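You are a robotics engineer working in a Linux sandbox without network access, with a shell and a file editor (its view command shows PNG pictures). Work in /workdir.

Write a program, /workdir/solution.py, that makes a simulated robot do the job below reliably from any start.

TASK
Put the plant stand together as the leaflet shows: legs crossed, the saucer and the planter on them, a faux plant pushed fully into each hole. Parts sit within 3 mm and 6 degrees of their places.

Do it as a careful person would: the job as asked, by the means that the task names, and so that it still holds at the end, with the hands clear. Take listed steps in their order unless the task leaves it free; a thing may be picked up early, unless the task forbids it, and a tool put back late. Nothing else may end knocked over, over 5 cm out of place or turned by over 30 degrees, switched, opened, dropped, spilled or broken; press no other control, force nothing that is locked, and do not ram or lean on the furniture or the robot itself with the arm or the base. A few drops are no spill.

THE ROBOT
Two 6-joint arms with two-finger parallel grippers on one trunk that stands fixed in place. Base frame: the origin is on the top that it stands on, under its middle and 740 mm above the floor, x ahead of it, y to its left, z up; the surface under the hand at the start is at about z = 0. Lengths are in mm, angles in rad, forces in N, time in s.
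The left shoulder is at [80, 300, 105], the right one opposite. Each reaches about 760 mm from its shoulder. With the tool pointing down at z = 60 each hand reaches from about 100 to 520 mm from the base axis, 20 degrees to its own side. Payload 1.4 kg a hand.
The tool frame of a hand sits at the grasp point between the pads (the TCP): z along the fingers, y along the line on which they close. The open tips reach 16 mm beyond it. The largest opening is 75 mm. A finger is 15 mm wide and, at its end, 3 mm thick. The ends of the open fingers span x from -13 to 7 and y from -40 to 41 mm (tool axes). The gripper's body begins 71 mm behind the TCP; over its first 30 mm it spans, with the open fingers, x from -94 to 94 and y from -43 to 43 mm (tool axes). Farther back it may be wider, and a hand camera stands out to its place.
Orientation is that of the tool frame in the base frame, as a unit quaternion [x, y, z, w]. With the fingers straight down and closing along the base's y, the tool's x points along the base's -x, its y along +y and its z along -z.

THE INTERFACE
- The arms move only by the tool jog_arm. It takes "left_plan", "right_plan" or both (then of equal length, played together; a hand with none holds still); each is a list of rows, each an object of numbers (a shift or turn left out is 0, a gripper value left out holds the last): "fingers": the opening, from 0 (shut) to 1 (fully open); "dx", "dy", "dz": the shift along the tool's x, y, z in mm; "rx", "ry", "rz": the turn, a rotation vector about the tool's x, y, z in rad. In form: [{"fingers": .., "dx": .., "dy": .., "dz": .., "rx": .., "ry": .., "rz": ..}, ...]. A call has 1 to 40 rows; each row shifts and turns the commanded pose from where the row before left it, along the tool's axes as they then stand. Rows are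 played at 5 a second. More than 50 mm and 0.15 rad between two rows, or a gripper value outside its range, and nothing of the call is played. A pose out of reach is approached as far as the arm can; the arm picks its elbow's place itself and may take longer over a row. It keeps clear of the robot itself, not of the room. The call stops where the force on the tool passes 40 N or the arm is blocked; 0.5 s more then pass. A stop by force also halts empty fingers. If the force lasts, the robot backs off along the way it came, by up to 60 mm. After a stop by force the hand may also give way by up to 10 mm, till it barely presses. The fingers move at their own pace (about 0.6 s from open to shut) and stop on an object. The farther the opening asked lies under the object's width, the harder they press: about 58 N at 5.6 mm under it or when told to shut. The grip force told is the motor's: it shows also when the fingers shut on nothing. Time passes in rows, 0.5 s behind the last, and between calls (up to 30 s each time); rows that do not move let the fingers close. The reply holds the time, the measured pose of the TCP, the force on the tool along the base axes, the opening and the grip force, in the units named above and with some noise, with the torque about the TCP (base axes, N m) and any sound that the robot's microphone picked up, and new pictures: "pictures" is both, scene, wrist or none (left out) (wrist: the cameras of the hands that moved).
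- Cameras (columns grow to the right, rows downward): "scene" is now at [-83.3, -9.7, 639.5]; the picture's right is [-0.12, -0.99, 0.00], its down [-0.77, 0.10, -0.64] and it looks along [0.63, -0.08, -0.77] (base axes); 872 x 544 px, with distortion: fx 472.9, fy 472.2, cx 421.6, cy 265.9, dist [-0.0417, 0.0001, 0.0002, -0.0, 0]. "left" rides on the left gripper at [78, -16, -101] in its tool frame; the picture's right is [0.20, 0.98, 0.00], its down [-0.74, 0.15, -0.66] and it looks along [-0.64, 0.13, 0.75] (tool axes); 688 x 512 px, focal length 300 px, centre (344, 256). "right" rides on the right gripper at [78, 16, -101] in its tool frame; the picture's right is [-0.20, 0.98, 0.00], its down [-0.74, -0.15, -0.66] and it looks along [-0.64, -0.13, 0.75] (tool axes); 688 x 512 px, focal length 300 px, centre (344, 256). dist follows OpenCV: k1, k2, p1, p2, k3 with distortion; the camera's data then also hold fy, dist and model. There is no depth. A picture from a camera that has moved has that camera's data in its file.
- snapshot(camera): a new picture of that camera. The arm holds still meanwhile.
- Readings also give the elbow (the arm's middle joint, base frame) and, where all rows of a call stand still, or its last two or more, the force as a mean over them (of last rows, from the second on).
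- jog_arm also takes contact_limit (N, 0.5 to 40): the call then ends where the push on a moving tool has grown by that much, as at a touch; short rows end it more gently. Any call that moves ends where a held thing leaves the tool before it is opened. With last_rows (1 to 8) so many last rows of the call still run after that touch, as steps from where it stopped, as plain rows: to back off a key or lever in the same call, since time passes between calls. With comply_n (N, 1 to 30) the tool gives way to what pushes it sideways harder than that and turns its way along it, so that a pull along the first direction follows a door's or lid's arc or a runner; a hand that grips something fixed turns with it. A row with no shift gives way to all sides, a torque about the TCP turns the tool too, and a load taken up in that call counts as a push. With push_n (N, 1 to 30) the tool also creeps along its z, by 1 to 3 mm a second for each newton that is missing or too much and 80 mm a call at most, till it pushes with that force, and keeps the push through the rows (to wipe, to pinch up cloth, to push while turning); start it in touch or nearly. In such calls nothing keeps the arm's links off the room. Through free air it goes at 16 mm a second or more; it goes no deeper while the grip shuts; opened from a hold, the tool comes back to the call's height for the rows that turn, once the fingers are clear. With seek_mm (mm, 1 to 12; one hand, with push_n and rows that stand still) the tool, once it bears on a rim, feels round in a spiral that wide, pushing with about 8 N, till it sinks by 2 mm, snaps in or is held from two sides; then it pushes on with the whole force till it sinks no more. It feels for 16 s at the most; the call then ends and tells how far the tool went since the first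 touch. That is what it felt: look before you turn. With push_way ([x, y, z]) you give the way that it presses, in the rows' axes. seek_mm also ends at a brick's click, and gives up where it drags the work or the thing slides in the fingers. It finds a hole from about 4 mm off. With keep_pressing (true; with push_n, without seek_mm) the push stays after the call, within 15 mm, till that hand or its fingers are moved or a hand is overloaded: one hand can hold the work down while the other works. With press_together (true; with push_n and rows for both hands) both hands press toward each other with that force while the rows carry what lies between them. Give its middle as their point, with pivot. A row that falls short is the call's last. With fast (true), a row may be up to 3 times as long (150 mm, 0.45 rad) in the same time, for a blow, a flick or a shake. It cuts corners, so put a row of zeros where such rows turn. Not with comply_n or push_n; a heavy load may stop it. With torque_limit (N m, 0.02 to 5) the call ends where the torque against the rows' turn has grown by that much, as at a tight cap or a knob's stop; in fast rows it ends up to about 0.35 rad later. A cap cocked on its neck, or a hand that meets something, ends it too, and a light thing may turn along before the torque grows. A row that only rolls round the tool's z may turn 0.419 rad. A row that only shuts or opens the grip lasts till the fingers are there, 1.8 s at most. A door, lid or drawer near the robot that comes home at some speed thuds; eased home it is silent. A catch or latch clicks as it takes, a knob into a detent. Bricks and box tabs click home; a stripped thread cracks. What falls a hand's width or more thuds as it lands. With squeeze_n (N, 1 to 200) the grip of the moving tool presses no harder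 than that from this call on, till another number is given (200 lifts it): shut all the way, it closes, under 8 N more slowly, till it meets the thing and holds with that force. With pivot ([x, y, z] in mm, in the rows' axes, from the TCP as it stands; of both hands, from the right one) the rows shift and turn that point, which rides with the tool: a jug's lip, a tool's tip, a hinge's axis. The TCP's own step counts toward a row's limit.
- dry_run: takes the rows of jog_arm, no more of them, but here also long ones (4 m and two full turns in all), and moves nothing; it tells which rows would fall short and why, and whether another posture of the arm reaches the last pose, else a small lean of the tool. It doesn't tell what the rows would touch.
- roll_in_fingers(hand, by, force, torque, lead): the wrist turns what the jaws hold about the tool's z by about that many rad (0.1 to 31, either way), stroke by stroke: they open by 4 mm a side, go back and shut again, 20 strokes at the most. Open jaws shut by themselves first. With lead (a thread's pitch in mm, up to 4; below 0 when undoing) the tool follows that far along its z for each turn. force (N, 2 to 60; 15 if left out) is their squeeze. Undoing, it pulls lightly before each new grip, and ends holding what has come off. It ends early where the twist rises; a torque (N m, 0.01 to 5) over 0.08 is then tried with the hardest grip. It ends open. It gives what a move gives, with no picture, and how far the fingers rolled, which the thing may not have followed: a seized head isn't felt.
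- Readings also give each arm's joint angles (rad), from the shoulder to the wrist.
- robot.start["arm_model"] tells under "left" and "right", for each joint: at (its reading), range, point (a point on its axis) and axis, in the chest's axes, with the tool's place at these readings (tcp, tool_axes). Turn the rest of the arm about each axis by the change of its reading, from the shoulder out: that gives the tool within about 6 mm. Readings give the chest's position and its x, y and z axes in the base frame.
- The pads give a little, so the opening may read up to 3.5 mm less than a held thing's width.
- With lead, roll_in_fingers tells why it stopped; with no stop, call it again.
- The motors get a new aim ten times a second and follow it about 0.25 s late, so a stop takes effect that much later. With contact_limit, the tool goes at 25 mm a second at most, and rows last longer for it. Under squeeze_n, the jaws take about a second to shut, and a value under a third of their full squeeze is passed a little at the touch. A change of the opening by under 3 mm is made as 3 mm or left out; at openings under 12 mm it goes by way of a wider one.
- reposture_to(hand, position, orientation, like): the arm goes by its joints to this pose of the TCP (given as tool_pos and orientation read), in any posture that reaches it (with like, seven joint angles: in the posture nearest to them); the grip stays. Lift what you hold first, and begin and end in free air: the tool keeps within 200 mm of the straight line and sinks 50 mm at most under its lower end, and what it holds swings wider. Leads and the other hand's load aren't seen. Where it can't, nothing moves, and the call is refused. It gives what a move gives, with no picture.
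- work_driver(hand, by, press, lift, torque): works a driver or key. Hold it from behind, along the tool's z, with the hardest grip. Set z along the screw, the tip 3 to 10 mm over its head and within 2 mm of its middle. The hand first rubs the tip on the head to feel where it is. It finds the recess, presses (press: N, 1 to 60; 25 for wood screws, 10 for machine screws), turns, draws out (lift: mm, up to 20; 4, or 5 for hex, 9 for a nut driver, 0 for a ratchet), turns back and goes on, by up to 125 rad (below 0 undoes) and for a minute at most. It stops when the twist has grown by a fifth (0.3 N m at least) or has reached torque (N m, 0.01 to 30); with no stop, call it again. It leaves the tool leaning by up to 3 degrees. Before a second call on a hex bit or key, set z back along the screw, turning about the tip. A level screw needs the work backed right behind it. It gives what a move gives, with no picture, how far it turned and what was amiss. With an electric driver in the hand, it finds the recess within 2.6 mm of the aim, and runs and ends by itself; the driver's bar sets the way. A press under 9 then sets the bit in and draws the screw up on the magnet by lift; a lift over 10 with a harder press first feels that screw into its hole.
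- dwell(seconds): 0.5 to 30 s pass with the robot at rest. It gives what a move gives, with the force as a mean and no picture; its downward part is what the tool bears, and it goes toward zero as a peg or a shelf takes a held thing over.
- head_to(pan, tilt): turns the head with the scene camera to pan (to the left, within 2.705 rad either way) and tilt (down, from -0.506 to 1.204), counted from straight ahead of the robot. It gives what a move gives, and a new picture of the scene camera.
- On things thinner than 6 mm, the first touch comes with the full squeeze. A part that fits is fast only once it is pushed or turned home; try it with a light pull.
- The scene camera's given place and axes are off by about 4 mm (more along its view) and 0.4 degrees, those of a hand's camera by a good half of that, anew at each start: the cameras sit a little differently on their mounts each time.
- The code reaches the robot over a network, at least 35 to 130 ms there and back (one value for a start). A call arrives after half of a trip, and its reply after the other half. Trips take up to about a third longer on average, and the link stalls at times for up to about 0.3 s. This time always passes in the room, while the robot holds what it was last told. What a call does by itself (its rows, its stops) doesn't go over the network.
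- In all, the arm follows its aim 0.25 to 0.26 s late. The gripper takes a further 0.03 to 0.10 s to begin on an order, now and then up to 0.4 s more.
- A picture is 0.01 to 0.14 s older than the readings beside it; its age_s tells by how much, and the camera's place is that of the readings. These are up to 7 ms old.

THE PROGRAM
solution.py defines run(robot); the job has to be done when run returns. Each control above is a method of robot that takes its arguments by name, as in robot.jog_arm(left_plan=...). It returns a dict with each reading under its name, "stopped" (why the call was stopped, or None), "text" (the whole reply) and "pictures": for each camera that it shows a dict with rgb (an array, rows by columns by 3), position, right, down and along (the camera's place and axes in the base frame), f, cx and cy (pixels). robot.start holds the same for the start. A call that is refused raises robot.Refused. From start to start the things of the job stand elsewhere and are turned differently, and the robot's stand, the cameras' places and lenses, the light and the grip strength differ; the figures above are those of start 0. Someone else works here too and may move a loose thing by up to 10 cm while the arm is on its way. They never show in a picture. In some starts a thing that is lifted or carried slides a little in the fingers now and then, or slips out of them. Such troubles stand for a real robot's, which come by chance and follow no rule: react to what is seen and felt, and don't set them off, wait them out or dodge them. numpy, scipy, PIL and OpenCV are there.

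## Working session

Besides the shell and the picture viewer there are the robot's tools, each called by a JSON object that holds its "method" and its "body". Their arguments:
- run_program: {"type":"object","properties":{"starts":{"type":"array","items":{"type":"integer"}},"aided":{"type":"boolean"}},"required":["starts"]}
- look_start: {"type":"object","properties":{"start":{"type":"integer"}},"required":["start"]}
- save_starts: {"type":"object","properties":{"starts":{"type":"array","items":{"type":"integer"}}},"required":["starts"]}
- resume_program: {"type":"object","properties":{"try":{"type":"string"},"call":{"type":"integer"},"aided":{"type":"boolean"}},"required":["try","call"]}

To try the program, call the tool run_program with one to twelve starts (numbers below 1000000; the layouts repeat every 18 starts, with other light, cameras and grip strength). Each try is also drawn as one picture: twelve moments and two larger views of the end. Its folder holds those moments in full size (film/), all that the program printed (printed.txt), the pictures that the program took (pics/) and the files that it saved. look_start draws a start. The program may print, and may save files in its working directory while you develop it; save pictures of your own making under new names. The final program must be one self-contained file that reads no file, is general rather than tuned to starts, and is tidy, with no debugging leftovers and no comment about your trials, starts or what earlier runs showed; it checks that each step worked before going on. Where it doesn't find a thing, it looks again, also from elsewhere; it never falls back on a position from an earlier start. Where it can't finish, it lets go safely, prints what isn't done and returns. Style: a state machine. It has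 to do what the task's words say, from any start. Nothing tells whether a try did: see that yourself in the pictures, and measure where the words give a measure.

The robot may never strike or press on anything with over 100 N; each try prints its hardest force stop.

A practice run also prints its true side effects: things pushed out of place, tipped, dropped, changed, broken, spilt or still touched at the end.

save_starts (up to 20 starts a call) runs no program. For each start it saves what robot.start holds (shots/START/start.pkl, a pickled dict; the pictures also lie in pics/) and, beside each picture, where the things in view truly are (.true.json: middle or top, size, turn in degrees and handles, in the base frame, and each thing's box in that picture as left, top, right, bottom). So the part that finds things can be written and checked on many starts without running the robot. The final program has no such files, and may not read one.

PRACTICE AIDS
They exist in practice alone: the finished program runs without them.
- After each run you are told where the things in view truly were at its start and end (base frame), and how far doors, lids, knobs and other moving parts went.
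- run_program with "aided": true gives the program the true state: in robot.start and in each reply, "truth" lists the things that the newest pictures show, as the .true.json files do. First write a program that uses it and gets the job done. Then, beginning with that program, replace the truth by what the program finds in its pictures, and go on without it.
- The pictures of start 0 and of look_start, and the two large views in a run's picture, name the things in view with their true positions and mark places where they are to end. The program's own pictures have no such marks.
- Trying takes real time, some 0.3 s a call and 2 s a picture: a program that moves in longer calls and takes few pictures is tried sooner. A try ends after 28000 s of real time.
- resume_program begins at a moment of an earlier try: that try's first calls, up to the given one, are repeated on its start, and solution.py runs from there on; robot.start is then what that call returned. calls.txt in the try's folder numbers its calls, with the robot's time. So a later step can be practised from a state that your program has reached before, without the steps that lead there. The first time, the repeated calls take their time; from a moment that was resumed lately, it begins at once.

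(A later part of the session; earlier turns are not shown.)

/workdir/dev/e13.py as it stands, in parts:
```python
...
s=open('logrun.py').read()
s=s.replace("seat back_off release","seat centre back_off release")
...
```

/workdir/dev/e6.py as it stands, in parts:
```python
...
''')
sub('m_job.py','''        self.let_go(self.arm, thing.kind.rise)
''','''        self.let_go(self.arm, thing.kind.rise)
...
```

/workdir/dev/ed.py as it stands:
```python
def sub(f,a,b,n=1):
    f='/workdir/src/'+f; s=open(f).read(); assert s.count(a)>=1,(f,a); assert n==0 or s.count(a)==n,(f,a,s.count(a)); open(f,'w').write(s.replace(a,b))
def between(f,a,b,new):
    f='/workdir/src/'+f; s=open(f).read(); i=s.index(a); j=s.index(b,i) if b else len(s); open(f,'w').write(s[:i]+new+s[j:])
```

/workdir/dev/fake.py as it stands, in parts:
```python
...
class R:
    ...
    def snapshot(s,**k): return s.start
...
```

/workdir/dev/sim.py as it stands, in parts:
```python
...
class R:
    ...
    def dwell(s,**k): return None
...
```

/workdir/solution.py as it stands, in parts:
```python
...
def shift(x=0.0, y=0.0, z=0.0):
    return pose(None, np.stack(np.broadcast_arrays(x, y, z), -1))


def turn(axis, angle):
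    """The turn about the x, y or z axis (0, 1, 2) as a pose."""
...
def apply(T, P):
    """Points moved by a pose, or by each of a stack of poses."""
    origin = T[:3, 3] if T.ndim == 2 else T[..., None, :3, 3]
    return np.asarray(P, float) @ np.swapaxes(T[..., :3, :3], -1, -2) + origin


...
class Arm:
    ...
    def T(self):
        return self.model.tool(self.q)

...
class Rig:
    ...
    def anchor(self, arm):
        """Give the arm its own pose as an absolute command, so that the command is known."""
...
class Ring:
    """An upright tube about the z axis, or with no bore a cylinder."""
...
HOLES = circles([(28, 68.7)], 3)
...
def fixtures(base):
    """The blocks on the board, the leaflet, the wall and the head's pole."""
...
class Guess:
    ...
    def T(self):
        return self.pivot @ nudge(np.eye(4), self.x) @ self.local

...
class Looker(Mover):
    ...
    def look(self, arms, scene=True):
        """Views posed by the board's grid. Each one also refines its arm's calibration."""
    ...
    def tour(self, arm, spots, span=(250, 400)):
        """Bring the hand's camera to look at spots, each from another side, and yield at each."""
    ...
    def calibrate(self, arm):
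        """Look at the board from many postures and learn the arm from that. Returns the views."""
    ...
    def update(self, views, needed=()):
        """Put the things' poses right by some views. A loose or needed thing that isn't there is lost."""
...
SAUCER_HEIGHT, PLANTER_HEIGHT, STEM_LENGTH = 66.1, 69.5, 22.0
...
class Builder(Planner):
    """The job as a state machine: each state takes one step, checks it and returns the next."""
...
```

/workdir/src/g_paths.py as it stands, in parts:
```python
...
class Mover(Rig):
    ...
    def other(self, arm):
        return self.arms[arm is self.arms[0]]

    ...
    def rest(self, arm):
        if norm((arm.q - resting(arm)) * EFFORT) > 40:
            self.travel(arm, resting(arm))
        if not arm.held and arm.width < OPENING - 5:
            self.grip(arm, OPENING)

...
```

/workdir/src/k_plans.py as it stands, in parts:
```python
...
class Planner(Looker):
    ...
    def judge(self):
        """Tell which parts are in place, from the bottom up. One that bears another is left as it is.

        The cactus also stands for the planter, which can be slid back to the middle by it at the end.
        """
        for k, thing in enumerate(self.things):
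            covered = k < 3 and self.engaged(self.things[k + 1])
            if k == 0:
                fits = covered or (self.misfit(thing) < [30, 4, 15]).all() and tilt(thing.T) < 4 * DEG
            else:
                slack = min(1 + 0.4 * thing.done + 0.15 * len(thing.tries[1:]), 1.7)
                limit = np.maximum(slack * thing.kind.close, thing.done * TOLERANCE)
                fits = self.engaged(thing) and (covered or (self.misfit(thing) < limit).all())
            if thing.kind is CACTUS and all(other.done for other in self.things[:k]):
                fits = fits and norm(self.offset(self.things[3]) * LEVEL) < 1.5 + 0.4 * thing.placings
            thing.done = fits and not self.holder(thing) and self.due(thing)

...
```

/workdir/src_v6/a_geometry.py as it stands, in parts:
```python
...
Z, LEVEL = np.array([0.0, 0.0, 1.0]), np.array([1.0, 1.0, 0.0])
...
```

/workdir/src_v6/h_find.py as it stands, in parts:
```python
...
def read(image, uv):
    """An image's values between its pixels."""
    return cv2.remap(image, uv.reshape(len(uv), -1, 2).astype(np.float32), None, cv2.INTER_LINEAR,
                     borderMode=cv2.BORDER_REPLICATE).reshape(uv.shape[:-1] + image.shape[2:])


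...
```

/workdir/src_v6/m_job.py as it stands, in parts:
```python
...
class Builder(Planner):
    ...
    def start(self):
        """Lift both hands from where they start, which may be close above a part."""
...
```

```bash
cd /workdir; cat src/j_eyes.py; cat dev/logrun.py; cat dev/brief.py; cat dev/build.sh
```

```text
# ---------------------------------------------------------------- looking

# Spots on and beside the board that each hand looks at to see everything.
SIGHTS = {'left': [(70, 230), (-90, 210), (0, 100), (0, 0), (90, 20), (-80, 40), (20, -110), (40, 170)],
          'right': [(60, -200), (-130, -290), (-150, -170), (-80, -60), (0, 0), (100, -60), (-20, -240), (-110, -220)]}


def place_board(picture):
    """The robot's base in the board's frame, from a picture of the scene camera."""
    view = View('scene', picture)
    given = view.T
    view.T = inv(find_board(view)) @ given
    found = locate_on_grid(view, spread([0.4, 0.4, 1.5], [10, 10, 4]))
    if found:
        view.T = found[0]
        view.T[:2, 3] += cell_shift([view])
    return view.T @ inv(given)


class Looker(Mover):
    """Takes pictures, tells from where, and keeps track of the things in them."""

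    def __init__(self, robot, base, reply):
        super().__init__(robot, base, reply)
        self.blues = {camera: [] for camera in (*SIDE, 'scene')}

    def shoot(self, arms, scene):
        """Views from some hands, and from the head, posed as the robot's model has it."""
        pictures = {}
        if arms:
            self.take(self.robot.jog_arm(**{f'{arm.hand}_plan': [{}] for arm in arms}, pictures='wrist'))
            pictures.update(self.reply['pictures'])
        if scene:
            pictures.update(self.robot.snapshot(camera='scene')['pictures'])
        views = [View(name, pictures[name]) for name in [arm.hand for arm in arms] + ['scene'] * scene]
        for view, arm in zip(views, [*arms, None]):
            view.T = arm.T @ arm.model.mount if arm else self.base @ view.T
            view.robot = [body for other in self.arms for body in arm_bodies(other)
                          if other is not arm or body[0] is not CAMERA_CASE]
        return views

    def develop(self, views):
        """Give views their tints, which count from the board's colour as each camera sees it."""
        for view in views:
            view.tints, view.smooth = view.colours(0.8), cv2.GaussianBlur(view.rgb, (0, 0), 0.6)
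            board, blues = board_pixels(view, 5), self.blues[view.camera]
            if board.sum() > 1000 and len(blues) < 8:
                blues.append(np.median(view.tints[board], 0)[:2])
        for view in views:
            view.tints -= np.r_[np.median(self.blues[view.camera], 0), np.percentile(view.tints[::4, ::4, 2], 75)]
        return views

    def look(self, arms, scene=True):
        """Views posed by the board's grid. Each one also refines its arm's calibration."""
        views = self.shoot(arms, scene)
        for view, arm in zip(views, [*arms, None]):
            found = locate_on_grid(view, spread(1, 4) if arm else spread(0.6, 5))
            if found and arm:
                arm.model.samples.append((arm.read, arm.sent, *found))
                arm.model.fit()
                view.T = arm.T @ arm.model.mount
            elif found:
                view.T = found[0]
            view.doubt = spread(0.1, 0.7) if found else spread(0.4, 3)
        return self.develop(views)

    def tour(self, arm, spots, span=(250, 400)):
        """Bring the hand's camera to look at spots, each from another side, and yield at each."""
        before = []
        unlike = lambda T: sum(1.5 * np.exp(-((T[:, :3, :3] - R)**2).sum((1, 2))) for R in before)
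        for spot in spots:
            if self.viewpoint(arm, np.r_[spot, 15.0] + circles([(30, 0)], 5), span, (35, 80), unlike):
                before.append((arm.T @ arm.model.mount)[:3, :3])
                yield

    def calibrate(self, arm):
        """Look at the board from many postures and learn the arm from that. Returns the views."""
        model = arm.model
        shots = [(*self.shoot([arm], False), arm.read, arm.sent) for _ in self.tour(arm, SIGHTS[arm.hand])]
        model.mount = fit_mount(arm.hand, [view for view, *_ in shots])
        located, model.samples = [], []
        for view, read, sent in shots:
            view.T = model.camera(read, sent)
            found = locate_on_grid(view, spread(5, 20))
            if found:
                view.T = found[0]
                model.samples.append((read, sent, *found))
                located.append(view)
        if len(located) < 4:
            raise Trouble(f'the {arm.hand} hand does not see the board')
        model.fit(level=False)
        offsets = np.array([(T - model.camera(read, sent))[:2, 3] for read, sent, T, _ in model.samples])
        common = np.angle(np.exp(2j * np.pi / GRID * offsets).sum(0)) * GRID / (2 * np.pi)
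        for view, offset in zip(located, offsets):
            view.T[:2, 3] -= GRID * np.round((offset - common) / GRID)
        cells = cell_shift(located)
        for view in located:
            view.T[:2, 3] += cells
        model.adopt(model.x + np.r_[0, 0, 0, common + cells, np.zeros(49)])
        model.fit()
        for view, read, sent in shots:
            view.doubt = spread(0.05, 0.3)
            if view not in located:
                view.T, view.doubt = model.camera(read, sent), spread(0.4, 3)
            view.robot = [body for body in arm_bodies(arm, model.posture(read, sent)) if body[0] is not CAMERA_CASE]
            view.robot += arm_bodies(self.other(arm))
        return self.develop([view for view, *_ in shots])

    def expect(self, thing, camera):
        """The guess that a thing is about where it was, for views that are led by a camera."""
        T, arm = self.where(thing), self.holder(thing)
        if arm:
            return Guess(thing.kind, T, arm.T, spread([4, 6, 4], [3, 1, 3] if arm.hand == camera else 4))
        doubt = (spread([0.5, 0.5, 1.5], [1.5, 1.5, 0.7]) if thing.done else spread(1.2, 2) if norm(T[:2, 3]) < 45
                 else spread([0.4, 0.4, 2], [2, 2, 0.7]) if tilt(T) < 5 * DEG else spread([1.5, 1.5, 4], [3, 3, 0.8]))
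        return Guess(thing.kind, T, shift(*apply(T, thing.kind.middle)), doubt)

    def widen(self, guess, thing, views):
        """Try again for a thing that has slid or turned further than was expected."""
        others, best, held = self.fixtures + self.parts([thing]), guess, self.holder(thing)
        doubt = 2 * guess.doubt if held else np.maximum(3 * guess.doubt, spread([0, 0, 15], [12, 12, 0]))
        for angle in (0, -15, 15, -30, 30, -50, 50, -70, 70) if held else (0,):
            T = guess.pivot @ turn(1, angle * DEG) @ guess.local
            for reaches in ROUNDS:
                again = Guess(thing.kind, T, guess.pivot, doubt)
                fit_parts(views, [again], others, reaches)
                T = again.T
            best = max(best, again, key=lambda each: each.match)
            if best.match > MATCH + 0.15:
                break
        return best

    def update(self, views, needed=()):
        """Put the things' poses right by some views. A loose or needed thing that isn't there is lost."""
        known = [thing for thing in self.things if thing.T is not None]
        guesses = [self.expect(thing, views[0].camera) for thing in known]
        fit_parts(views, guesses, self.fixtures)
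        for thing, guess in zip(known, guesses):
            arm, plain = self.holder(thing), guess.visible > 40 and (len(views) > 3 or not thing.done)
            if guess.match < MATCH and (thing in needed or plain and guess.match < 0.2):
                guess = self.widen(guess, thing, views)
            thing.match, T = guess.match, guess.T
            if guess.match > FAINT:
                if thing.kind is PLANTER and not thing.done:
                    T = turn_to_holes(T, views, self.parts([thing]))
                thing.T = inv(arm.T) @ T if arm else raised(T, max((thing.kind.grounded(T) - T)[2, 3] - 2, 0))
            elif not arm and (thing in needed or plain and guess.match < 0.2):
                thing.T, thing.last_rest, thing.done = None, thing.T, False

    def observe(self, arms, *needed, strict=True):
        """Look with some hands and the head, and measure the things from the first hand.

        The needed things have to be seen. strict: no other thing may have gone missing.
        """
        views = self.look(arms)
        views[0].doubt = spread(0.001, 0.001)
        self.update(views, needed)
        for thing in self.things if strict else needed:
            if thing.T is None or thing in needed and thing.match < FAINT:
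                raise Trouble(f'the {thing.kind.name} is not where it was')

    def locate(self, views):
        """Search some views for the things that are lost: first as they would lie on the ground, then anyhow."""
        lost = self.lost()
        unlike = [thing for thing in self.things if all(thing.kind.colour != other.kind.colour for other in lost)]
        evidence = Evidence(views, self.fixtures + self.parts(unlike))
        evidence.claim(self.parts() + [(PLINTH, arm.model.root) for arm in self.arms])
        for grounded in (True, False):
            for thing in self.lost():
                guess = search(thing.kind, evidence, grounded, self.fixtures + self.parts())
                if guess:
                    thing.T = guess.T
                    evidence.claim(thing.kind.at(thing.T))
        a, b = self.things[:2]
        if a in lost and b in lost and a.T is not None and b.T is not None:
            a.T, b.T = max(permutations([a.T, b.T]), key=lambda poses: self.frames_match(views, poses))

    def frames_match(self, views, poses):
        """How well the two leg frames, which differ only by their notches, fit at two poses."""
        guesses = [Guess(kind, T, T, spread(1, 1)) for kind, T in zip((NOTCHED, CROSSING), poses)]
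        fit_parts(views, guesses, self.fixtures + self.parts(self.things[:2]), (2, 1, 0.7))
        return sum(guess.match for guess in guesses)
import pickle,time,traceback
np.set_printoptions(precision=1,suppress=True,linewidth=170)
SOLIDS=[s for _,s in LIMBS]+[s for s,_ in hand_bodies('left',10)]
def pack(v): return dict(camera=v.camera,rgb=v.rgb,T=v.T,f=v.f,c=v.c,k=v.k,doubt=v.doubt,robot=[(SOLIDS.index(s),T) for s,T in v.robot])
KINDS={'notched leg frame':(NOTCHED,62.5),'crossing leg frame':(CROSSING,62.5),'gilt saucer':(SAUCER,8),'white planter':(PLANTER,41),'faux cactus':(CACTUS,49),'faux succulent':(SUCCULENT,28.5)}
HALF={k:h for k,h in KINDS.values()}
OUT=open('log.txt','w')
def say(*a): print(*a,file=OUT,flush=True)
class Spy:
    def __init__(s,r): s.r=r; s.start=r.start; s.Refused=r.Refused; s.truth={}; s.mat=None; s.clock=0; s.n=0
    def __getattr__(s,name):
        def call(**k):
            r=getattr(s.r,name)(**k); s.n+=1; s.clock=r.get('clock',s.clock)
            if r.get('stopped') or 'out of reach' in r['text'] or 'sound' in r['text'].lower() or 'heard' in r['text'].lower(): say('   REPLY',s.n,[l for l in r['text'].split('\n') if not l.startswith(('left_','right_','chest','head'))])
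            T=r.get('truth')
            if T and r.get('pictures'):
                T=T['things'] if isinstance(T,dict) else T
                for t in T:
                    if 'board' in t['name']: s.mat=np.r_[t['centre'][:2],6]
                s.truth=(s.truth if name=='snapshot' and s.prev=='pic' else [])+[t for t in T if t['name'] in KINDS]
            s.prev='pic' if r.get('pictures') and name!='snapshot' else ''
            return r
        return call
class Logged(Builder):
    count=0
    def true(s,t):
        if s.robot.mat is None or t.T is None: return ''
        c=apply(s.where(t),[0,0,HALF[t.kind]]); c2=[u for u in s.robot.truth if KINDS[u['name']][0] is t.kind]
        if not c2: return ''
        u=min(c2,key=lambda u:norm(u['centre']-s.robot.mat-c)); d=c-(u['centre']-s.robot.mat)
        return f" err{d} yaw{wrap(heading(s.where(t))-(u['yaw']+90*(t.kind is PLANTER))*DEG,2*np.pi/len(t.kind.turns))/DEG*(len(t.kind.turns)<4):.0f} t{u['tilt']}"
    def update(s,views,needed=()):
        rec=dict(views=[pack(v) for v in views],things=[(t.kind.name,None if t.T is None else s.where(t),t.done,s.holder(t) and s.holder(t).hand,t in needed) for t in s.things],tools=[a.T for a in s.arms],blues=s.blues,base=s.base,truth=s.robot.truth,mat=s.robot.mat)
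        pickle.dump(rec,open(f'look{s.count:03d}.pkl','wb')); s.count+=1
        super().update(views,needed)
        say(f'  look{s.count-1} call{s.robot.n}',''.join(v.camera[0]+('' if v.doubt[3]<2 else '?') for v in views),' '.join('--' if t.T is None else f'{t.match*100:.0f}' for t in s.things),
            ' | '.join(f'{t.kind.name[:4]} {apply(s.where(t),[0,0,HALF[t.kind]])} t{tilt(s.where(t))/DEG:.1f}{s.true(t)}' for t in needed if t.T is not None))
    def locate(s,views):
        pickle.dump(dict(views=[pack(v) for v in views],blues=s.blues,base=s.base),open(f'search{s.count:03d}.pkl','wb'))
        lost=s.lost(); super().locate(views)
        say('  located',' | '.join(f'{t.kind.name[:4]} '+('--' if t.T is None else f'{apply(t.T,[0,0,HALF[t.kind]])} t{tilt(t.T)/DEG:.0f}') for t in lost))
    def settle(s,arm,goal,point=np.zeros(3),allowed=spread(1,1),tries=8):
        n=s.robot.n; e0=gap(arm.T@shift(*point),goal@shift(*point))/spread(1,1); e=super().settle(arm,goal,point,allowed,tries)
        say('  settle',e0,s.robot.n-n,e/spread(1,1)); return e
    def press(s,arm,point,force):
        T=arm.T@shift(*point); super().press(arm,point,force); say('  press',force,gap(T,arm.T@shift(*point))/spread(1,1))
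    def bear(s,arm,posture,point,force):
        super().bear(arm,posture,point,force); s.trace.append((norm(force),apply(arm.T,point)))
    trace=[]
    def shove(s,arm,point,offset):
        s.trace=[]; p=apply(arm.T,point); T=arm.T; super().shove(arm,point,offset)
        say('  shove',offset[:2],f'lean{np.arccos(-T[2,2])/DEG:.0f}',' '.join(f'{f:.1f}:{(q-p)@unit(offset):.1f}' for f,q in s.trace),apply(arm.T,point)-p,gap(T,arm.T)[:3]/DEG)
    def inspect(s):
        super().inspect()
        if s.thing.kind.is_plant or s.thing.kind is PLANTER:
            tr={u['name']:np.array(u['centre'][:2]) for u in s.robot.truth} if s.robot.truth else {}
            n=list(KINDS)[:4]
            say('  offset',s.offset(s.things[3])[:2],*(('true',(tr[n[0]]+tr[n[1]])/2-tr[n[3]],'saucer',(tr[n[0]]+tr[n[1]])/2-tr[n[2]]) if all(k in tr for k in n) else ()))
def traced(name):
    def state(s):
        t=s.thing
        say(f'{name} {s.robot.clock:.0f}s call{s.robot.n}',*((t.kind.name[:4],s.arm.hand[0],f'w{s.arm.width}',s.misfit(t) if t.T is not None and name in("mesh",'lower','seat','back_off','release','choose','align') and not s.lost() else '') if t else ()))
        try: return getattr(Builder,name)(s)
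        except Exception as e: say('  TROUBLE',repr(e)); raise
    state.__name__=name; return state
for name in 'start learn survey choose approach take_hold decide offer park carry align lower mesh seat centre back_off release recover finish'.split(): setattr(Logged,name,traced(name))
def run(robot):
    b=Logged(Spy(robot))
    try: b.run()
    except Exception: traceback.print_exc(); say(traceback.format_exc())
    say('END',b.robot.clock,[(t.kind.name[:4],b.misfit(t)) for t in b.things] if not b.lost() else '')
import sys,glob,re
for d in sorted(glob.glob(f'/workdir/runs/{sys.argv[1]}_start*'),key=lambda d:int(d.split('start')[1])):
    if len(sys.argv)>2 and d.split('start')[1] not in sys.argv[2:]: continue
    try: L=open(d+'/log.txt').read().split('\n')
    except OSError: print(d,'no log'); continue
    out=[]
    for l in L:
        w=l.split()
        if not w: continue
        if w[0] in('take_hold',): out.append(f'{w[3]}:{w[4]}')
        elif w[0] in('park','offer','back_off','survey','finish'): out.append(w[0]+(w[2][4:] if w[0] in('survey','finish') else ''))
        elif w[0]=='DROP': out.append('DROP'+l[l.index('['):].replace(' ',''  ).replace('.','.')[:0]+' '+' '.join(l[l.index('['):].split()))
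        elif w[0]=='TROUBLE': out.append('!'+l[l.index('(')+2:-2][:70]) if 'dropped' not in l else 0
        elif w[0]=='located' and len(out): out.append('{'+' '.join(w[1:])+'}')
        elif w[0] in('END','Traceback'): out.append(' '.join(w[:2]))
    print(d.split('/')[-1],' '.join(out),'\n')
#!/bin/bash
cd /workdir/src; for f in [a-x]_*.py; do python3 -c "import sys; print(open('$f').read().rstrip()+'\n\n')"; done > /workdir/solution.py; cat ${1:-z_run.py} >> /workdir/solution.py
```

```bash
cd /workdir; cat src/d_arm.py
```

```text
# ---------------------------------------------------------------- arms
# Friction gives each joint a dead band. A joint is moved by commanding it past the band's edge
# and is then left with its command in the band's middle. For a small step the command only
# flicks past the edge, as a joint that is dragged breaks loose with a jump.

FRICTION = np.array([0.65, 1.15, 1.1, 1.3, 1.15, 0.85]) * DEG
STIFFNESS = np.array([80e3, 80e3, 80e3, 10e3, 10e3, 10e3])
SUBSETS = (np.arange(1, 64)[:, None] >> np.arange(6)) & 1
OPENING, EMPTY = 75.0, 1.2


class Trouble(Exception):
    """A step that didn't work out."""


class Arm:
    """One arm: its readings, its command and what is known of its joints' dead bands."""

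    def __init__(self, hand, base, reply):
        self.hand = hand
        self.model = Calibration(hand, base)
        self.bias, self.band = np.zeros(6), FRICTION.copy()
        self.sent = None
        self.adrift = True
        self.held = None
        self.take(reply)

    def take(self, reply):
        value = lambda key: reply[f'{self.hand}_{key}']
        T = from_quaternion(value('orientation'), value('tool_pos'))
        self.read = inverse_kinematics(inv(arm_root(self.hand)) @ T)
        self.width = value('width')
        if self.sent is None:
            self.sent = self.read.copy()

    @property
    def q(self):
        return self.model.posture(self.read, self.sent)

    @property
    def T(self):
        return self.model.tool(self.q)

    def jacobian(self, point):
        frames = self.model.frames(self.q)
        axes = np.array([F[:3, axis] for F, axis in zip(frames, AXES)])
        return np.c_[axes, np.cross(axes, [apply(frames[6], point) - F[:3, 3] for F in frames[:6]])].T

    def swung(self, q, point, rise):
        """A posture with its shoulder turned so far that a point of the tool rises by so much."""
        Q = q + np.outer(np.linspace(0.4, -0.4, 17), np.eye(6)[1])
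        heights = apply(self.model.tool(Q), [point])[:, 0, 2]
        return np.r_[q[0], np.interp(heights[8] + rise, heights, Q[:, 1]), q[2:]]

    def drag(self, path, pace):
        """Commands that drag the joints along a path of postures, and the way each goes last."""
        commands, way, last = [self.sent], np.zeros(6), self.q
        for q in path:
            way = np.where(abs(q - last) > 0.15 * DEG, np.sign(q - last), way)
            lead = self.bias + 0.85 * way * self.band
            commands += [last + lead, q + lead] if norm(q - last) > 0.1 else [q + lead]
            last = q
        return rows_through([*commands, commands[-1], commands[-1], last + self.bias], pace), way

    def best_step(self, goal, point, allowed):
        """The joint step toward a goal that does best, given that each moved joint scatters."""
        local = pose(None, point)
        J, error = self.jacobian(point) / allowed[:, None], gap(self.T @ local, goal @ local) / allowed
        K = J * SUBSETS[:, None]
        KT = np.swapaxes(K, 1, 2)
        steps = np.linalg.solve(KT @ K + np.eye(6) / (3 * DEG)**2, KT @ error[:, None])[..., 0]
        scatter = np.minimum(0.06 * DEG + 0.25 * abs(steps), 0.2 * DEG) * SUBSETS
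        return steps[np.argmin(norm(error - steps @ J.T)**2 + scatter**2 @ norm(J.T)**2)]

    def flick(self, step):
        """Commands that move the joints by a small step, and the share of it that each passes on."""
        small = abs(step) < 0.35 * DEG
        share = np.where(small, 0.35, 0.85)
        middle = self.q + self.bias + step
        peak = self.q + self.bias + np.sign(step) * self.band + step / share
        rows = [peak, middle] if small.all() else [peak] + [np.where(small, middle, peak)] * 2 + [middle]
        return rows_through([self.sent, *rows], 45), share

    def learn(self, way, shortfall):
        """Shift the dead bands' edges by what the joints fell short in the way they went."""
        shortfall = np.clip(shortfall, -0.6 * DEG, 0.6 * DEG) * abs(way)
        self.bias = np.clip(self.bias + 0.25 * way * shortfall, -3 * DEG, 3 * DEG)
        self.band = np.clip(self.band + 0.3 * shortfall, 0.5 * FRICTION, 2 * FRICTION)


def rows_through(commands, pace):
    """Joint commands filled in, so that the tool goes about pace mm a row at the most."""
    commands, rows = np.clip(commands, LOW, HIGH), []
    for a, b in zip(commands, commands[1:]):
        T = chain(np.linspace(a, b, 9))[6]
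        moves = np.array([gap(A, B) for A, B in zip(T, T[1:])])
        count = 8 * max(norm(moves[:, 3:]).max(), 320 * norm(moves[:, :3]).max()) / pace
        rows += list(np.linspace(a, b, int(count) + 2)[1:])
    return rows


class Rig:
    """Both arms and the three cameras, in the board's frame."""

    def __init__(self, robot, base, reply):
        self.robot, self.base, self.reply = robot, base, reply
        self.arms = [Arm(hand, base, reply) for hand in SIDE]

    def take(self, reply):
        self.reply = reply
        for arm in self.arms:
            arm.take(reply)

    def play(self, arm, commands, rest=0, first=(), **options):
        """Send an arm a list of joint commands, then some rows of rest."""
        T = chain(np.array([arm.sent, *commands]))[6]
        steps = [gap(np.eye(4), step).tolist() for step in inv(T[:-1]) @ T[1:]]
        plan = [dict(zip(('rx', 'ry', 'rz', 'dx', 'dy', 'dz'), step)) for step in steps]
        plan += [{} for _ in range(rest)]
        plan[0].update(first)
        for k in range(0, len(plan), 40):
            self.take(self.robot.jog_arm(**{f'{arm.hand}_plan': plan[k:k + 40]}, **options))
            if self.reply['stopped'] or 'out of reach' in self.reply['text']:
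                arm.sent, arm.adrift = arm.read.copy(), True
                raise Trouble(f'the {arm.hand} arm was stopped: {self.reply["stopped"] or "out of reach"}')
        arm.sent = [arm.sent, *commands][-1]

    def anchor(self, arm):
        """Give the arm its own pose as an absolute command, so that the command is known."""
        arm.sent = np.clip(arm.read, LOW + 0.01, HIGH - 0.01)
        T = arm_root(arm.hand) @ chain(arm.sent)[6]
        v = rotvec(T[:3, :3])
        quaternion = np.r_[unit(v) * np.sin(norm(v) / 2), np.cos(norm(v) / 2)]
        self.take(self.robot.reposture_to(hand=arm.hand, position=T[:3, 3].tolist(),
                                          orientation=quaternion.tolist()))
        arm.adrift = False

    def follow(self, arm, path, pace, free=True):
        """Move along a path of postures. free: nothing is touched, so the arm can learn from it."""
        rows, way = arm.drag(path, pace)
        self.play(arm, rows)
        if free:
            arm.learn(way, (path[-1] - arm.q) * way)

    def swing(self, arm, point, rise, free=True):
        """Raise or lower a point of the tool by the shoulder alone: friction keeps the rest as it is."""
        self.follow(arm, [arm.swung(arm.q, point, rise)], 6, free)

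    def bear(self, arm, posture, point, force):
        """Strain the joints from a posture so far that a point of the tool exerts a force."""
        torque = force @ arm.jacobian(point)[3:]
        self.play(arm, rows_through([arm.sent, posture + arm.bias + torque / STIFFNESS], 10), 1)

    def press(self, arm, point, force):
        """Press down with a point of the tool, and slacken again."""
        for share in (0.5, 1, 1, 0):
            self.bear(arm, arm.q, point, -force * share * Z)

    def shove(self, arm, point, offset):
        """Shift a point of the tool against friction, pushing a little harder each time, and slacken again."""
        posture, goal, force = arm.q, apply(arm.T, point) + offset, 0.7 * unit(offset)
        for _ in range(16):
            left = (goal - apply(arm.T, point)) * LEVEL
            if left @ offset < 0:
                break
            force = force + 0.25 * unit(left)
            self.bear(arm, posture, point, force)
        self.bear(arm, arm.q, point, 0 * force)

    def settle(self, arm, goal, point=np.zeros(3), allowed=spread(1, 1), tries=8):
        """Step till a point of the tool is as near its goal as allowed. Returns the error."""
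        local = pose(None, point)
        for left in range(tries, -1, -1):
            error = gap(arm.T @ local, goal @ local)
            if not left or max(norm((error / allowed).reshape(2, 3))) < 1:
                return error
            before, step = arm.q, arm.best_step(goal, point, allowed)
            rows, share = arm.flick(step)
            self.play(arm, rows)
            arm.learn(np.sign(step), (step - (arm.q - before)) * np.sign(step) / share)

    def grip(self, arm, width, force=200):
        self.play(arm, [], 8, {'fingers': float(np.clip(width / OPENING, 0, 1))}, squeeze_n=force)
```

```bash
cd /workdir/dev; cp ../solution.py final_b.py; rm -rf ../src_v7; cp -r ../src ../src_v7
cat > measure.py <<'EOF'
np.set_printoptions(precision=2,suppress=True,linewidth=170)
def run(robot):
    b=Builder(robot)
    for arm in b.arms: b.anchor(arm)
    # the stand is finished: keep clear of it while calibrating
    tower=(Ring(0,85,0,220),shift()); b.fixtures=b.fixtures+[tower]
    views=[]
    for arm in b.arms:
        b.rest(b.other(arm)); b.rest(arm); views+=b.calibrate(arm)
    b.calibrated=True; b.rest(b.arms[1])
    b.fixtures=b.fixtures[:-1]
    for t in b.things: t.T=None
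    n,c,s,p,*pl=b.things
    n.T=turn(2,np.pi/2); c.T=shift(); s.T=shift(z=SAUCER_HEIGHT); p.T=shift(z=PLANTER_HEIGHT)
    for t in pl: t.T=p.T@shift(*HOLES[t.hole]-STEM_LENGTH*Z)
    def show(tag): print(tag,' | '.join(f'{t.kind.name[:4]} '+('--' if t.T is None else str(apply(t.T,t.kind.middle)[:2])) for t in b.things[:4]))
    b.update(views+b.look([])); show('calib')
    b.update(views+b.look([])); show('calib')
    more=[]
    for arm in b.arms:
        for _ in b.tour(arm,[(0,0)]*4,(260,360)):
            more+=b.look([arm],False)
        b.rest(arm)
    for k in range(2): b.update(more); show('close')
    for k in range(2): b.update(more+views); show('all')
EOF
./build.sh ../dev/measure.py; cat ../src/g_paths.py | sed -n 1,200p | grep -n "def \|self.things\s*=" ; sed -n '285,323p' ../runs/036_start111/calls.txt | tr '\n' ';'
```

```text
10:def line(A, B, pitch=8.0):
17:def raised(T, height):
21:def resting(arm):
29:    def __init__(self, robot, base, reply):
32:        self.things = [Thing(NOTCHED), Thing(CROSSING), Thing(SAUCER), Thing(PLANTER),
36:    def other(self, arm):
39:    def holder(self, thing):
42:    def where(self, thing):
46:    def lost(self):
49:    def parts(self, ignore=(), layout=()):
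54:    def obstacles(self, arm, ignore=(), layout=()):
64:    def clearance(self, arm, Q, bodies, width=None, load=None):
77:    def room(self, arm, Q, bodies):
82:    def corners(self, arm, goal):
88:    def detours(self, arm, goal, count):
98:    def route(self, arm, goal):
126:    def travel(self, arm, goal):
131:    def glide(self, arm, goal, pace=12, free=True):
138:    def skim(self, arm, goal):
148:    def lift(self, arm, height):
155:    def back_away(self, arm, height, way):
172:    def rest(self, arm):
178:    def viewpoint(self, arm, points, span, elevation, score, subject=None, avoid=()):
285 585.2 s jog_arm;286 586.0 s jog_arm;287 586.0 s snapshot;288 588.6 s jog_arm;289 590.0 s jog_arm;290 591.3 s jog_arm;291 592.8 s jog_arm;292 593.5 s jog_arm;293 593.6 s snapshot;294 597.6 s jog_arm;295 600.8 s jog_arm;296 602.5 s jog_arm;297 604.3 s jog_arm;298 605.2 s jog_arm;299 608.0 s jog_arm;300 608.8 s jog_arm;301 608.8 s snapshot;302 610.5 s jog_arm;303 611.5 s jog_arm;304 612.4 s jog_arm;305 613.4 s jog_arm;306 614.3 s jog_arm;307 615.3 s jog_arm;308 616.2 s jog_arm;309 617.2 s jog_arm;310 618.6 s jog_arm;311 619.6 s jog_arm;312 621.0 s jog_arm;313 622.0 s jog_arm;314 622.7 s jog_arm;315 622.8 s snapshot;316 625.9 s jog_arm;317 628.4 s jog_arm;318 631.6 s jog_arm;319 632.4 s jog_arm;320 632.4 s snapshot;321 636.1 s jog_arm;322 642.3 s jog_arm;323 644.6 s jog_arm;
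```

{"method": "resume_program", "body": {"try": "036_start111", "call": 323}}

```text
start 111: the program crashed; ended at 645 s after 0 calls; force stops 0; side effects: none; picture: runs/037_start111/film.png
truly, at the start (base frame, mm): crossing leg frame middle [428.0, -97.0, 69.0], turned 0.0 degrees; gilt saucer middle [261.0, 337.0, 14.0], turned 4.0 degrees; white planter middle [445.0, 398.0, 47.0], turned 51.0 degrees; faux cactus middle [470.0, -56.0, 21.0], turned 130.0 degrees; faux succulent middle [216.0, -229.0, 29.0], turned -108.0 degrees; faux succulent middle [196.0, -125.0, 29.0], turned -53.0 degrees; notched leg frame middle [368.0, 103.0, 69.0], turned -90.0 degrees; planter project board middle [368.0, 103.0, 15.0], turned -90.0 degrees; plant stand leaflet middle [638.0, 362.0, 133.0], turned -90.0 degrees
truly, at the end (base frame, mm): crossing leg frame middle [368.0, 103.0, 69.0], turned 0.0 degrees; gilt saucer middle [366.0, 103.0, 80.0], turned 11.0 degrees; white planter middle [365.0, 103.0, 117.0], turned 29.0 degrees; faux cactus middle [393.0, 103.0, 171.0], turned 168.0 degrees; faux succulent middle [350.0, 79.0, 151.0], turned -24.0 degrees; faux succulent middle [352.0, 128.0, 151.0], turned -45.0 degrees; notched leg frame middle [368.0, 103.0, 69.0], turned -90.0 degrees; planter project board middle [368.0, 103.0, 15.0], turned -90.0 degrees; plant stand leaflet middle [638.0, 362.0, 133.0], turned -90.0 degrees
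Traceback (most recent call last):
  File "solution.py", line 2184, in run
    b=Builder(robot)
  File "solution.py", line 1850, in __init__
    super().__init__(robot, place_board(robot.start['pictures']['scene']), robot.start)
                                        ~~~~~~~~~~~~~~~~~~~~~~~^^^^^^^^^
KeyError: 'scene'
```

```bash
cd /workdir/dev; python - <<'EOF'
from ed import *
s=open('measure.py').read()
s=s.replace("""def run(robot):
    b=Builder(robot)
""","""class Again:
    def __init__(s,r):
        s.r=r; s.Refused=r.Refused; s.start=dict(r.dwell(seconds=0.5)); s.start['pictures']=r.snapshot(camera='scene')['pictures']
    def __getattr__(s,n): return getattr(s.r,n)
def run(robot):
    b=Builder(Again(robot))
""")
open('measure.py','w').write(s)
EOF
./build.sh ../dev/measure.py
```

```text
(no output)
```

{"method": "resume_program", "body": {"try": "036_start111", "call": 323}}

```text
start 111: the program ran to its end; ended at 815 s after 59 calls; force stops 0; side effects: none; picture: runs/038_start111/film.png
truly, at the start (base frame, mm): crossing leg frame middle [428.0, -97.0, 69.0], turned 0.0 degrees; gilt saucer middle [261.0, 337.0, 14.0], turned 4.0 degrees; white planter middle [445.0, 398.0, 47.0], turned 51.0 degrees; faux cactus middle [470.0, -56.0, 21.0], turned 130.0 degrees; faux succulent middle [216.0, -229.0, 29.0], turned -108.0 degrees; faux succulent middle [196.0, -125.0, 29.0], turned -53.0 degrees; notched leg frame middle [368.0, 103.0, 69.0], turned -90.0 degrees; planter project board middle [368.0, 103.0, 15.0], turned -90.0 degrees; plant stand leaflet middle [638.0, 362.0, 133.0], turned -90.0 degrees
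truly, at the end (base frame, mm): crossing leg frame middle [368.0, 103.0, 69.0], turned 0.0 degrees; gilt saucer middle [366.0, 103.0, 80.0], turned 11.0 degrees; white planter middle [365.0, 103.0, 117.0], turned 29.0 degrees; faux cactus middle [393.0, 103.0, 171.0], turned 168.0 degrees; faux succulent middle [350.0, 79.0, 151.0], turned -24.0 degrees; faux succulent middle [352.0, 128.0, 151.0], turned -45.0 degrees; notched leg frame middle [368.0, 103.0, 69.0], turned -90.0 degrees; planter project board middle [368.0, 103.0, 15.0], turned -90.0 degrees; plant stand leaflet middle [638.0, 362.0, 133.0], turned -90.0 degrees
calib notc [0.36 0.2 ] | cros [0.16 0.3 ] | sauc [-1.44 -0.38] | plan [-2.23  0.25]
calib notc [0.32 0.2 ] | cros [0.13 0.31] | sauc [-1.47 -0.4 ] | plan [-2.28  0.27]
close notc [0.33 0.16] | cros [0.13 0.47] | sauc [-2.71 -0.07] | plan [-2.49  0.27]
close notc [0.3  0.17] | cros [0.11 0.49] | sauc [-3.16 -0.04] | plan [-2.57  0.32]
all notc [0.31 0.19] | cros [0.11 0.41] | sauc [-1.8 -0.2] | plan [-2.38  0.32]
all notc [0.32 0.19] | cros [0.11 0.41] | sauc [-1.69 -0.17] | plan [-2.38  0.32]
```

```bash
cd /workdir/runs; for d in 03[0-5]_start*; do [ -f $d/log.txt ] || continue; echo "== $d"; awk '/^seat.* cact/{buf=""} {if ($1=="offset"||$1=="shove"||$1=="release"||$1=="END"||$1=="centre") buf=buf"\n"substr($0,1,200)} END{print buf}' $d/log.txt | grep -v "^$" | sed 's/array//g' | cut -c1-190 | grep -v "^centre\|^END"; done | head -230
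```

```text
== 030_start69
  offset [-1.1  1.6]
  shove [-1.1  1.6] lean80 0.9:1.8 1.0:2.2 0.0:2.0 [-3.5  0.1  0.5] [0.1 0.9 0. ]
  offset [1.2 0.7]
  shove [1.2 0.7] lean80 1.0:0.9 1.2:0.6 1.4:0.7 1.6:1.5 0.0:1.1 [1.1 0.3 0.5] [-0.1 -0.3  0. ]
  offset [1.1 0.8]
release 786s call362 cact l w27.7 [1.2 0.  2.7]
  offset [1.2 0.9]
== 030_start70
  offset [-0.4  1. ]
release 741s call347 cact l w28.0 [0.4 0.2 1.9]
  offset [-0.5  1.1]
== 030_start71
  offset [-0.  -0.6]
release 762s call358 cact l w27.8 [0.3 0.3 3.3]
  offset [-0.1 -0.7]
== 030_start72
  offset [1.6 1.3]
  shove [1.6 1.3] lean50 0.9:1.5 1.1:1.4 1.4:1.7 1.5:2.0 1.6:1.9 1.8:2.0 2.0:2.2 0.0:1.5 [0.8 1.4 1.1] [ 0.3 -0.3  0. ]
  offset [0.9 0.4]
release 758s call377 cact r w27.8 [1.1 0.4 1. ]
  offset [1.  0.6]
== 030_start73
  offset [0.4 0.2]
release 682s call330 cact l w28.0 [0.7 0.5 1. ]
  offset [ 0.6 -0.2]
== 030_start74
  offset [-1.1 -1.2]
  shove [-1.1 -1.2] lean62 1.0:0.4 1.2:1.1 1.4:1.8 0.0:2.2 [-1.3 -1.8  0.7] [-0.3  0.1 -0.2]
  offset [-0.2 -0.1]
release 884s call448 cact l w27.8 [0.3 0.  0.8]
  offset [0.1 0.1]
  offset [ 0.4 -0.1]
  offset [ 0.3 -0.2]
  offset [ 0.2 -0.2]
  offset [ 0.6 -1. ]
  shove [ 0.6 -1. ] lean63 0.9:0.2 1.2:0.4 1.4:0.5 1.7:1.6 0.0:1.4 [ 1.  -1.   0.3] [ 0.  -0.  -0.3]
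  offset [ 0.1 -0.5]
release 1101s call554 succ r w41.9 [2.  0.7 1.1]
  offset [ 2.3 -0.2]
== 030_start75
  offset [-0.3 -0.6]
release 666s call320 cact l w28.1 [0.4 0.5 0.4]
  offset [-0.2 -0.3]
== 030_start76
  offset [ 0.1 -0. ]
release 710s call353 cact l w28.0 [0.6 0.4 0.9]
  offset [0.2 0.1]
== 030_start77
  offset [-0.4 -0.3]
release 775s call373 cact l w28.2 [0.2 0.1 0.8]
  offset [-0.5 -0.4]
== 030_start83
  offset [ 0.8 -1.2]
  shove [ 0.8 -1.2] lean88 0.9:1.6 0.0:1.2 [ 1.  -0.7  0.8] [ 0.2  0.  -0.1]
  offset [ 0.9 -1.2]
  shove [ 0.9 -1.2] lean89 0.9:0.4 1.2:0.1 1.4:-0.1 1.7:0.0 1.9:-0.0 2.2:-0.2 2.4:0.7 2.6:0.7 2.9:0.7 3.1:0.9 3.3:2.1 0.0:2.8 [ 2.1 -2.   0.1] [ 0.  -0.5 -0.3]
  offset [ 0.1 -1. ]
release 645s call311 cact r w28.0 [2.  0.  1.1]
  offset [-0.3 -0.9]
== 031_start78
  offset [ 0.6 -0.8] true [ 0. -1.] saucer [0. 0.]
release 804s call373 cact l w28.1 [0.6 0.3 1.3]
  offset [ 0.7 -0.6] true [ 0. -1.] saucer [0. 0.]
== 031_start79
  offset [-0.9 -0.4] true [-1. -1.] saucer [0. 0.]
release 1090s call521 cact r w28.1 [0.7 0.3 1. ]
  offset [-1.2 -0.6] true [-1. -1.] saucer [0. 0.]
== 031_start80
  offset [-0.7  1. ] true [-1.  2.] saucer [0. 1.]
  shove [-0.7  1. ] lean29 0.9:-0.1 1.2:0.0 1.4:0.0 1.7:0.0 1.9:-0.0 2.2:-0.3 2.4:-0.1 2.7:0.4 2.9:0.4 3.2:1.1 3.3:1.2 0.0:2.6 [-1.5  2.1 -0.1] [0.2 0.3 0. ]
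  offset [ 0.4 -0.4] true [1. 0.] saucer [0. 1.]
release 907s call434 cact l w28.0 [0.7 0.6 0.2]
  offset [0.2 0.2] true [1. 0.] saucer [0. 1.]
== 031_start81
  offset [1.1 0.2] true [0.5 0. ] saucer [-0.5  0. ]
release 802s call436 cact r w28.1 [1.  0.4 0.8]
  offset [ 1.  -0.3] true [0.5 0. ] saucer [-0.5  0. ]
== 031_start84
  offset [ 0.7 -0.1] true [0.5 0. ] saucer [0.5 0. ]
release 1166s call570 cact l w28.0 [0.4 0.8 0.6]
  offset [ 0.4 -0.1] true [0.5 0. ] saucer [0.5 0. ]
== 031_start89
  offset [1.3 1. ] true [1.5 1.5] saucer [0.5 0.5]
  shove [1.3 1. ] lean39 0.9:0.9 1.2:1.0 1.4:1.2 1.7:3.4 0.0:3.7 [2.2 3.2 0.2] [ 0.5 -0.4  0.6]
  offset [-0.4 -0.1] true [-0.5  0.5] saucer [0.5 0.5]
release 766s call402 cact l w27.8 [0.7 0.3 0.8]
  offset [-0.7  0.4] true [-0.5  0.5] saucer [0.5 0.5]
== 032_start90
  offset [1.4 0.8]
  shove [1.4 0.8] lean50 1.0:0.3 1.2:0.6 1.4:0.8 1.6:2.6 0.0:2.8 [2.  2.1 1.4] [ 0.5 -0.5 -0.2]
  offset [-0.3 -0.4]
release 739s call362 cact r w27.8 [0.5 1.1 0.6]
  offset [-0.2 -1. ]
== 032_start91
  offset [ 1.4 -1.4]
  shove [ 1.4 -1.4] lean60 1.0:0.4 1.2:2.4 0.0:2.5 [ 1.6 -2.   0.7] [-0.4 -0.3  0.1]
  offset [ 0.3 -0.3]
release 798s call405 cact l w28.1 [1.4 0.4 1.2]
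  offset [ 0.4 -0.4]
== 032_start92
  offset [0.6 1.8]
  shove [0.6 1.8] lean89 1.0:0.9 1.2:1.0 1.4:0.9 1.6:1.1 1.9:0.9 2.1:1.1 2.3:1.1 2.6:1.2 2.8:1.2 3.1:1.2 3.3:1.1 3.6:2.3 0.0:2.8 [ 1.7  2.4 -0. ] [ 0.  -0.1  0.5]
  offset [-0.1  1. ]
release 956s call459 cact l w28.0 [0.6 1.1 0.7]
  offset [-0.1  1. ]
== 032_start93
  offset [1.5 0.9]
  shove [1.5 0.9] lean100 0.9:0.8 1.2:1.1 1.3:1.0 1.6:1.0 1.8:1.0 2.0:1.0 2.3:1.1 2.5:1.4 2.7:1.6 2.9:1.4 3.1:1.7 0.0:1.9 [2.  0.5 1.3] [ 0.3 -0.7 -0.4]
  offset [0.4 1.1]
release 709s call361 cact r w28.0 [0.7 1.2 1.1]
  offset [0.7 0.5]
== 032_start94
  offset [ 0.7 -0.2]
release 721s call336 cact l w28.0 [0.3 0.3 0.5]
  offset [ 0.9 -0.3]
== 032_start95
  offset [0.6 0.7]
release 742s call365 cact l w28.1 [0.7 0.3 0.6]
  offset [0.4 0.5]
== 032_start96
  offset [0.1 1.8]
  shove [0.1 1.8] lean70 0.9:0.3 1.2:0.6 1.4:0.7 1.7:0.9 1.9:0.6 2.1:0.5 2.4:0.7 2.6:0.2 2.9:0.4 3.1:0.6 3.4:0.4 3.6:0.5 3.9:0.5 4.1:0.4 4.4:0.7 4.6:0.6 0.0:1.3 [-0.1  1.3  0.3] [0.1 0.2 0.3
  offset [0.1 1.2]
release 748s call381 cact l w28.0 [1.1 0.2 1. ]
  offset [-0.   1.6]
== 032_start97
  offset [1.3 0.7]
  shove [1.3 0.7] lean40 0.9:0.1 1.2:0.7 1.4:2.6 0.0:2.5 [2.1 1.4 0.8] [ 0.4 -0.5 -0.1]
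  offset [-0.3 -0.5]
release 898s call415 cact r w28.1 [1.2 0.6 2.9]
  offset [-0.6 -0.9]
== 032_start98
  offset [-0.2  1.2]
  shove [-0.2  1.2] lean40 1.0:0.3 1.2:0.2 1.4:0.3 1.7:0.7 1.9:2.2 0.0:2.0 [-0.9  1.9 -0.2] [0.4 0.3 0.1]
  offset [0.1 0.2]
release 775s call381 cact l w28.1 [0.3 0.3 2.2]
  offset [0.2 0.5]
== 032_start99
  offset [-1.2 -0.9]
  shove [-1.2 -0.9] lean51 0.9:0.1 1.2:0.4 1.4:0.6 1.7:0.8 1.9:0.5 2.1:1.3 2.3:1.5 2.3:1.4 2.3:1.3 2.5:1.6 0.0:1.7 [-1.1 -1.5 -0.3] [-0.1  0.5 -0.2]
  offset [ 0.2 -0.8]
release 735s call373 cact r w28.1 [0.4 0.  1.4]
  offset [ 0.3 -0.8]
== 034_start106
  offset [1.4 1.6]
  shove [1.4 1.6] lean81 0.9:0.6 1.2:0.6 1.4:0.8 1.7:0.7 1.9:0.9 2.1:1.0 2.4:1.1 2.6:0.9 2.9:1.1 3.1:3.8 0.0:3.5 [3.7 1.5 0.5] [ 0.9 -1.6  0.2]
  offset [-1.5  0.7]
  shove [-1.5  0.7] lean81 0.9:2.2 0.0:1.9 [-2.9 -2.   0. ] [-0.3  0.6  0. ]
  offset [0.8 1.7]
  shove [0.8 1.7] lean81 1.0:0.1 1.2:0.1 1.4:0.2 1.7:0.0 1.9:0.2 2.2:2.3 0.0:1.5 [1.5 0.9 2.6] [ 0.6 -1.1  0.1]
  offset [-0.3  1.5]
release 744s call393 cact r w28.1 [1.6 3.3 3. ]
  offset [-0.4  1.7]
== 035_start103
  offset [-0.2 -0.9]
release 884s call462 cact l w27.8 [1.  0.5 0.8]
  offset [ 0.1 -0.6]
== 035_start106
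  offset [-0.3 -0.2]
release 761s call399 cact l w27.8 [0.6 0.  1. ]
  offset [-0.2 -0.1]
== 035_start90
  offset [1.5 0.6]
  shove [1.5 0.6] lean42 0.9:0.3 1.2:0.2 1.4:0.5 1.7:0.8 1.9:1.6 2.0:1.7 0.0:1.5 [1.5 0.3 0.9] [ 0.3 -0.3 -0. ]
  offset [0.6 0.2]
release 816s call415 cact r w27.8 [0.4 0.1 2.7]
  offset [0.7 0.1]
== 035_start97
release 255s call110 cros r w15.2 [0.1 0.1 0.3]
release 348s call163 sauc r w5.5 [0.4 0.9 0.6]
  offset [ 4.7 -1.7]
  offset [11.6 -7. ]
  offset [ 7.8 -6.5]
  offset [ 5.7 -4.2]
  offset [-0.1  1.6]
  offset [-0.3  1.6]
  offset [-0.1 -0.2]
  offset [-0.3 -0.2]
release 450s call224 plan l w4.1 [0.3 0.1 0.7]
  offset [-0.2 -0.4]
  offset [-0.4  0.2]
  offset [-0.5  0.2]
  offset [-0.4  0.1]
  offset [0.1 0.8]
release 646s call308 succ r w41.8 [0.3 0.8 2.8]
  offset [-0.1  0.6]
  offset [-0.   0.8]
  offset [-0.   0.7]
  offset [-0.1  0.8]
  offset [0.4 1.2]
  shove [0.4 1.2] lean31 1.0:1.2 1.0:0.8 1.2:1.1 1.4:1.4 0.0:1.3 [0.7 1.1 0.1] [0.1 0.1 0.2]
  offset [0.4 1. ]
release 786s call378 succ l w42.2 [0.8 0.  1.7]
  offset [0.3 1.1]
```

```bash
cd /workdir/runs; for d in 0[23]*_start*; do [ -f $d/log.txt ] || continue; n=$(grep -A1 "^take_hold.* cact" $d/log.txt | wc -l); awk -v d=$d '/^(take_hold|seat|decide|carry|release)/{if (prev=="take_hold" && $1=="seat") print d, $0; prev=$1}' $d/log.txt; done; sed -n 28,36p ../src/g_paths.py; cat ../src/z_run.py
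```

```text
021_start0 seat 410s call184 sauc r w5.6 [0.5 1.8 0.8]
021_start8 seat 832s call388 cact l w28.1 [1.6 1.1 1.2]
023_start11 seat 756s call403 plan l w4.2 [1.6 0.5 0.7]
026_start36 seat 620s call308 plan r w3.4 [2.9 1.1 0.8]
026_start39 seat 725s call383 plan l w4.0 [0.9 0.2 1. ]
026_start41 seat 762s call366 plan l w3.9 [1.7 0.1 0.2]
026_start42 seat 643s call298 plan l w4.0 [2.  0.1 0.5]
026_start43 seat 509s call263 plan r w3.6 [1.  1.6 0.8]
028_start55 seat 300s call137 sauc l w5.7 [1.9 3.1 1.4]
029_start65 seat 298s call125 cros l w15.3 [0.4 0.2 0.7]
029_start68 seat 790s call363 plan l w3.7 [0.9 0.1 0.8]
031_start78 seat 796s call367 cact l w28.1 [0.7 0.1 1.8]
031_start79 seat 1082s call515 cact r w28.1 [3.1 0.8 0.8]
031_start80 seat 885s call414 cact l w28.0 [0.8 1.  0.8]
031_start81 seat 794s call430 cact r w28.1 [0.7 0.  2.2]
031_start84 seat 1159s call564 cact l w28.2 [4.3 2.  1.6]
031_start89 seat 752s call389 cact l w27.8 [2.1 0.2 1.5]

    def __init__(self, robot, base, reply):
        super().__init__(robot, base, reply)
        self.fixtures = fixtures(base)
        self.things = [Thing(NOTCHED), Thing(CROSSING), Thing(SAUCER), Thing(PLANTER),
                       Thing(SUCCULENT, 1), Thing(SUCCULENT, 2), Thing(CACTUS, 0)]
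        self.random = np.random.default_rng(0)

    def other(self, arm):
def run(robot):
    Builder(robot).run()
```

```bash
cd /workdir/dev; python - <<'EOF'
from ed import *
sub('m_job.py' if False else '/workdir/src/m_job.py','* LEVEL) < 1.5 + 0.4 * thing.placings','* LEVEL) < 1.1 + 0.4 * thing.placings') if True else 0
EOF
cat ed.py; diff -r ../src ../src_v7
```

```text
def sub(f,a,b,n=1):
    f='/workdir/src/'+f; s=open(f).read(); assert s.count(a)>=1,(f,a); assert n==0 or s.count(a)==n,(f,a,s.count(a)); open(f,'w').write(s.replace(a,b))
def between(f,a,b,new):
    f='/workdir/src/'+f; s=open(f).read(); i=s.index(a); j=s.index(b,i) if b else len(s); open(f,'w').write(s[:i]+new+s[j:])Traceback (most recent call last):
  File "<stdin>", line 2, in <module>
  File "/workdir/dev/ed.py", line 2, in sub
    f='/workdir/src/'+f; s=open(f).read(); assert s.count(a)>=1,(f,a); assert n==0 or s.count(a)==n,(f,a,s.count(a)); open(f,'w').write(s.replace(a,b))
                           ~~~~^^^
FileNotFoundError: [Errno 2] No such file or directory: '/workdir/src//workdir/src/m_job.py'
```

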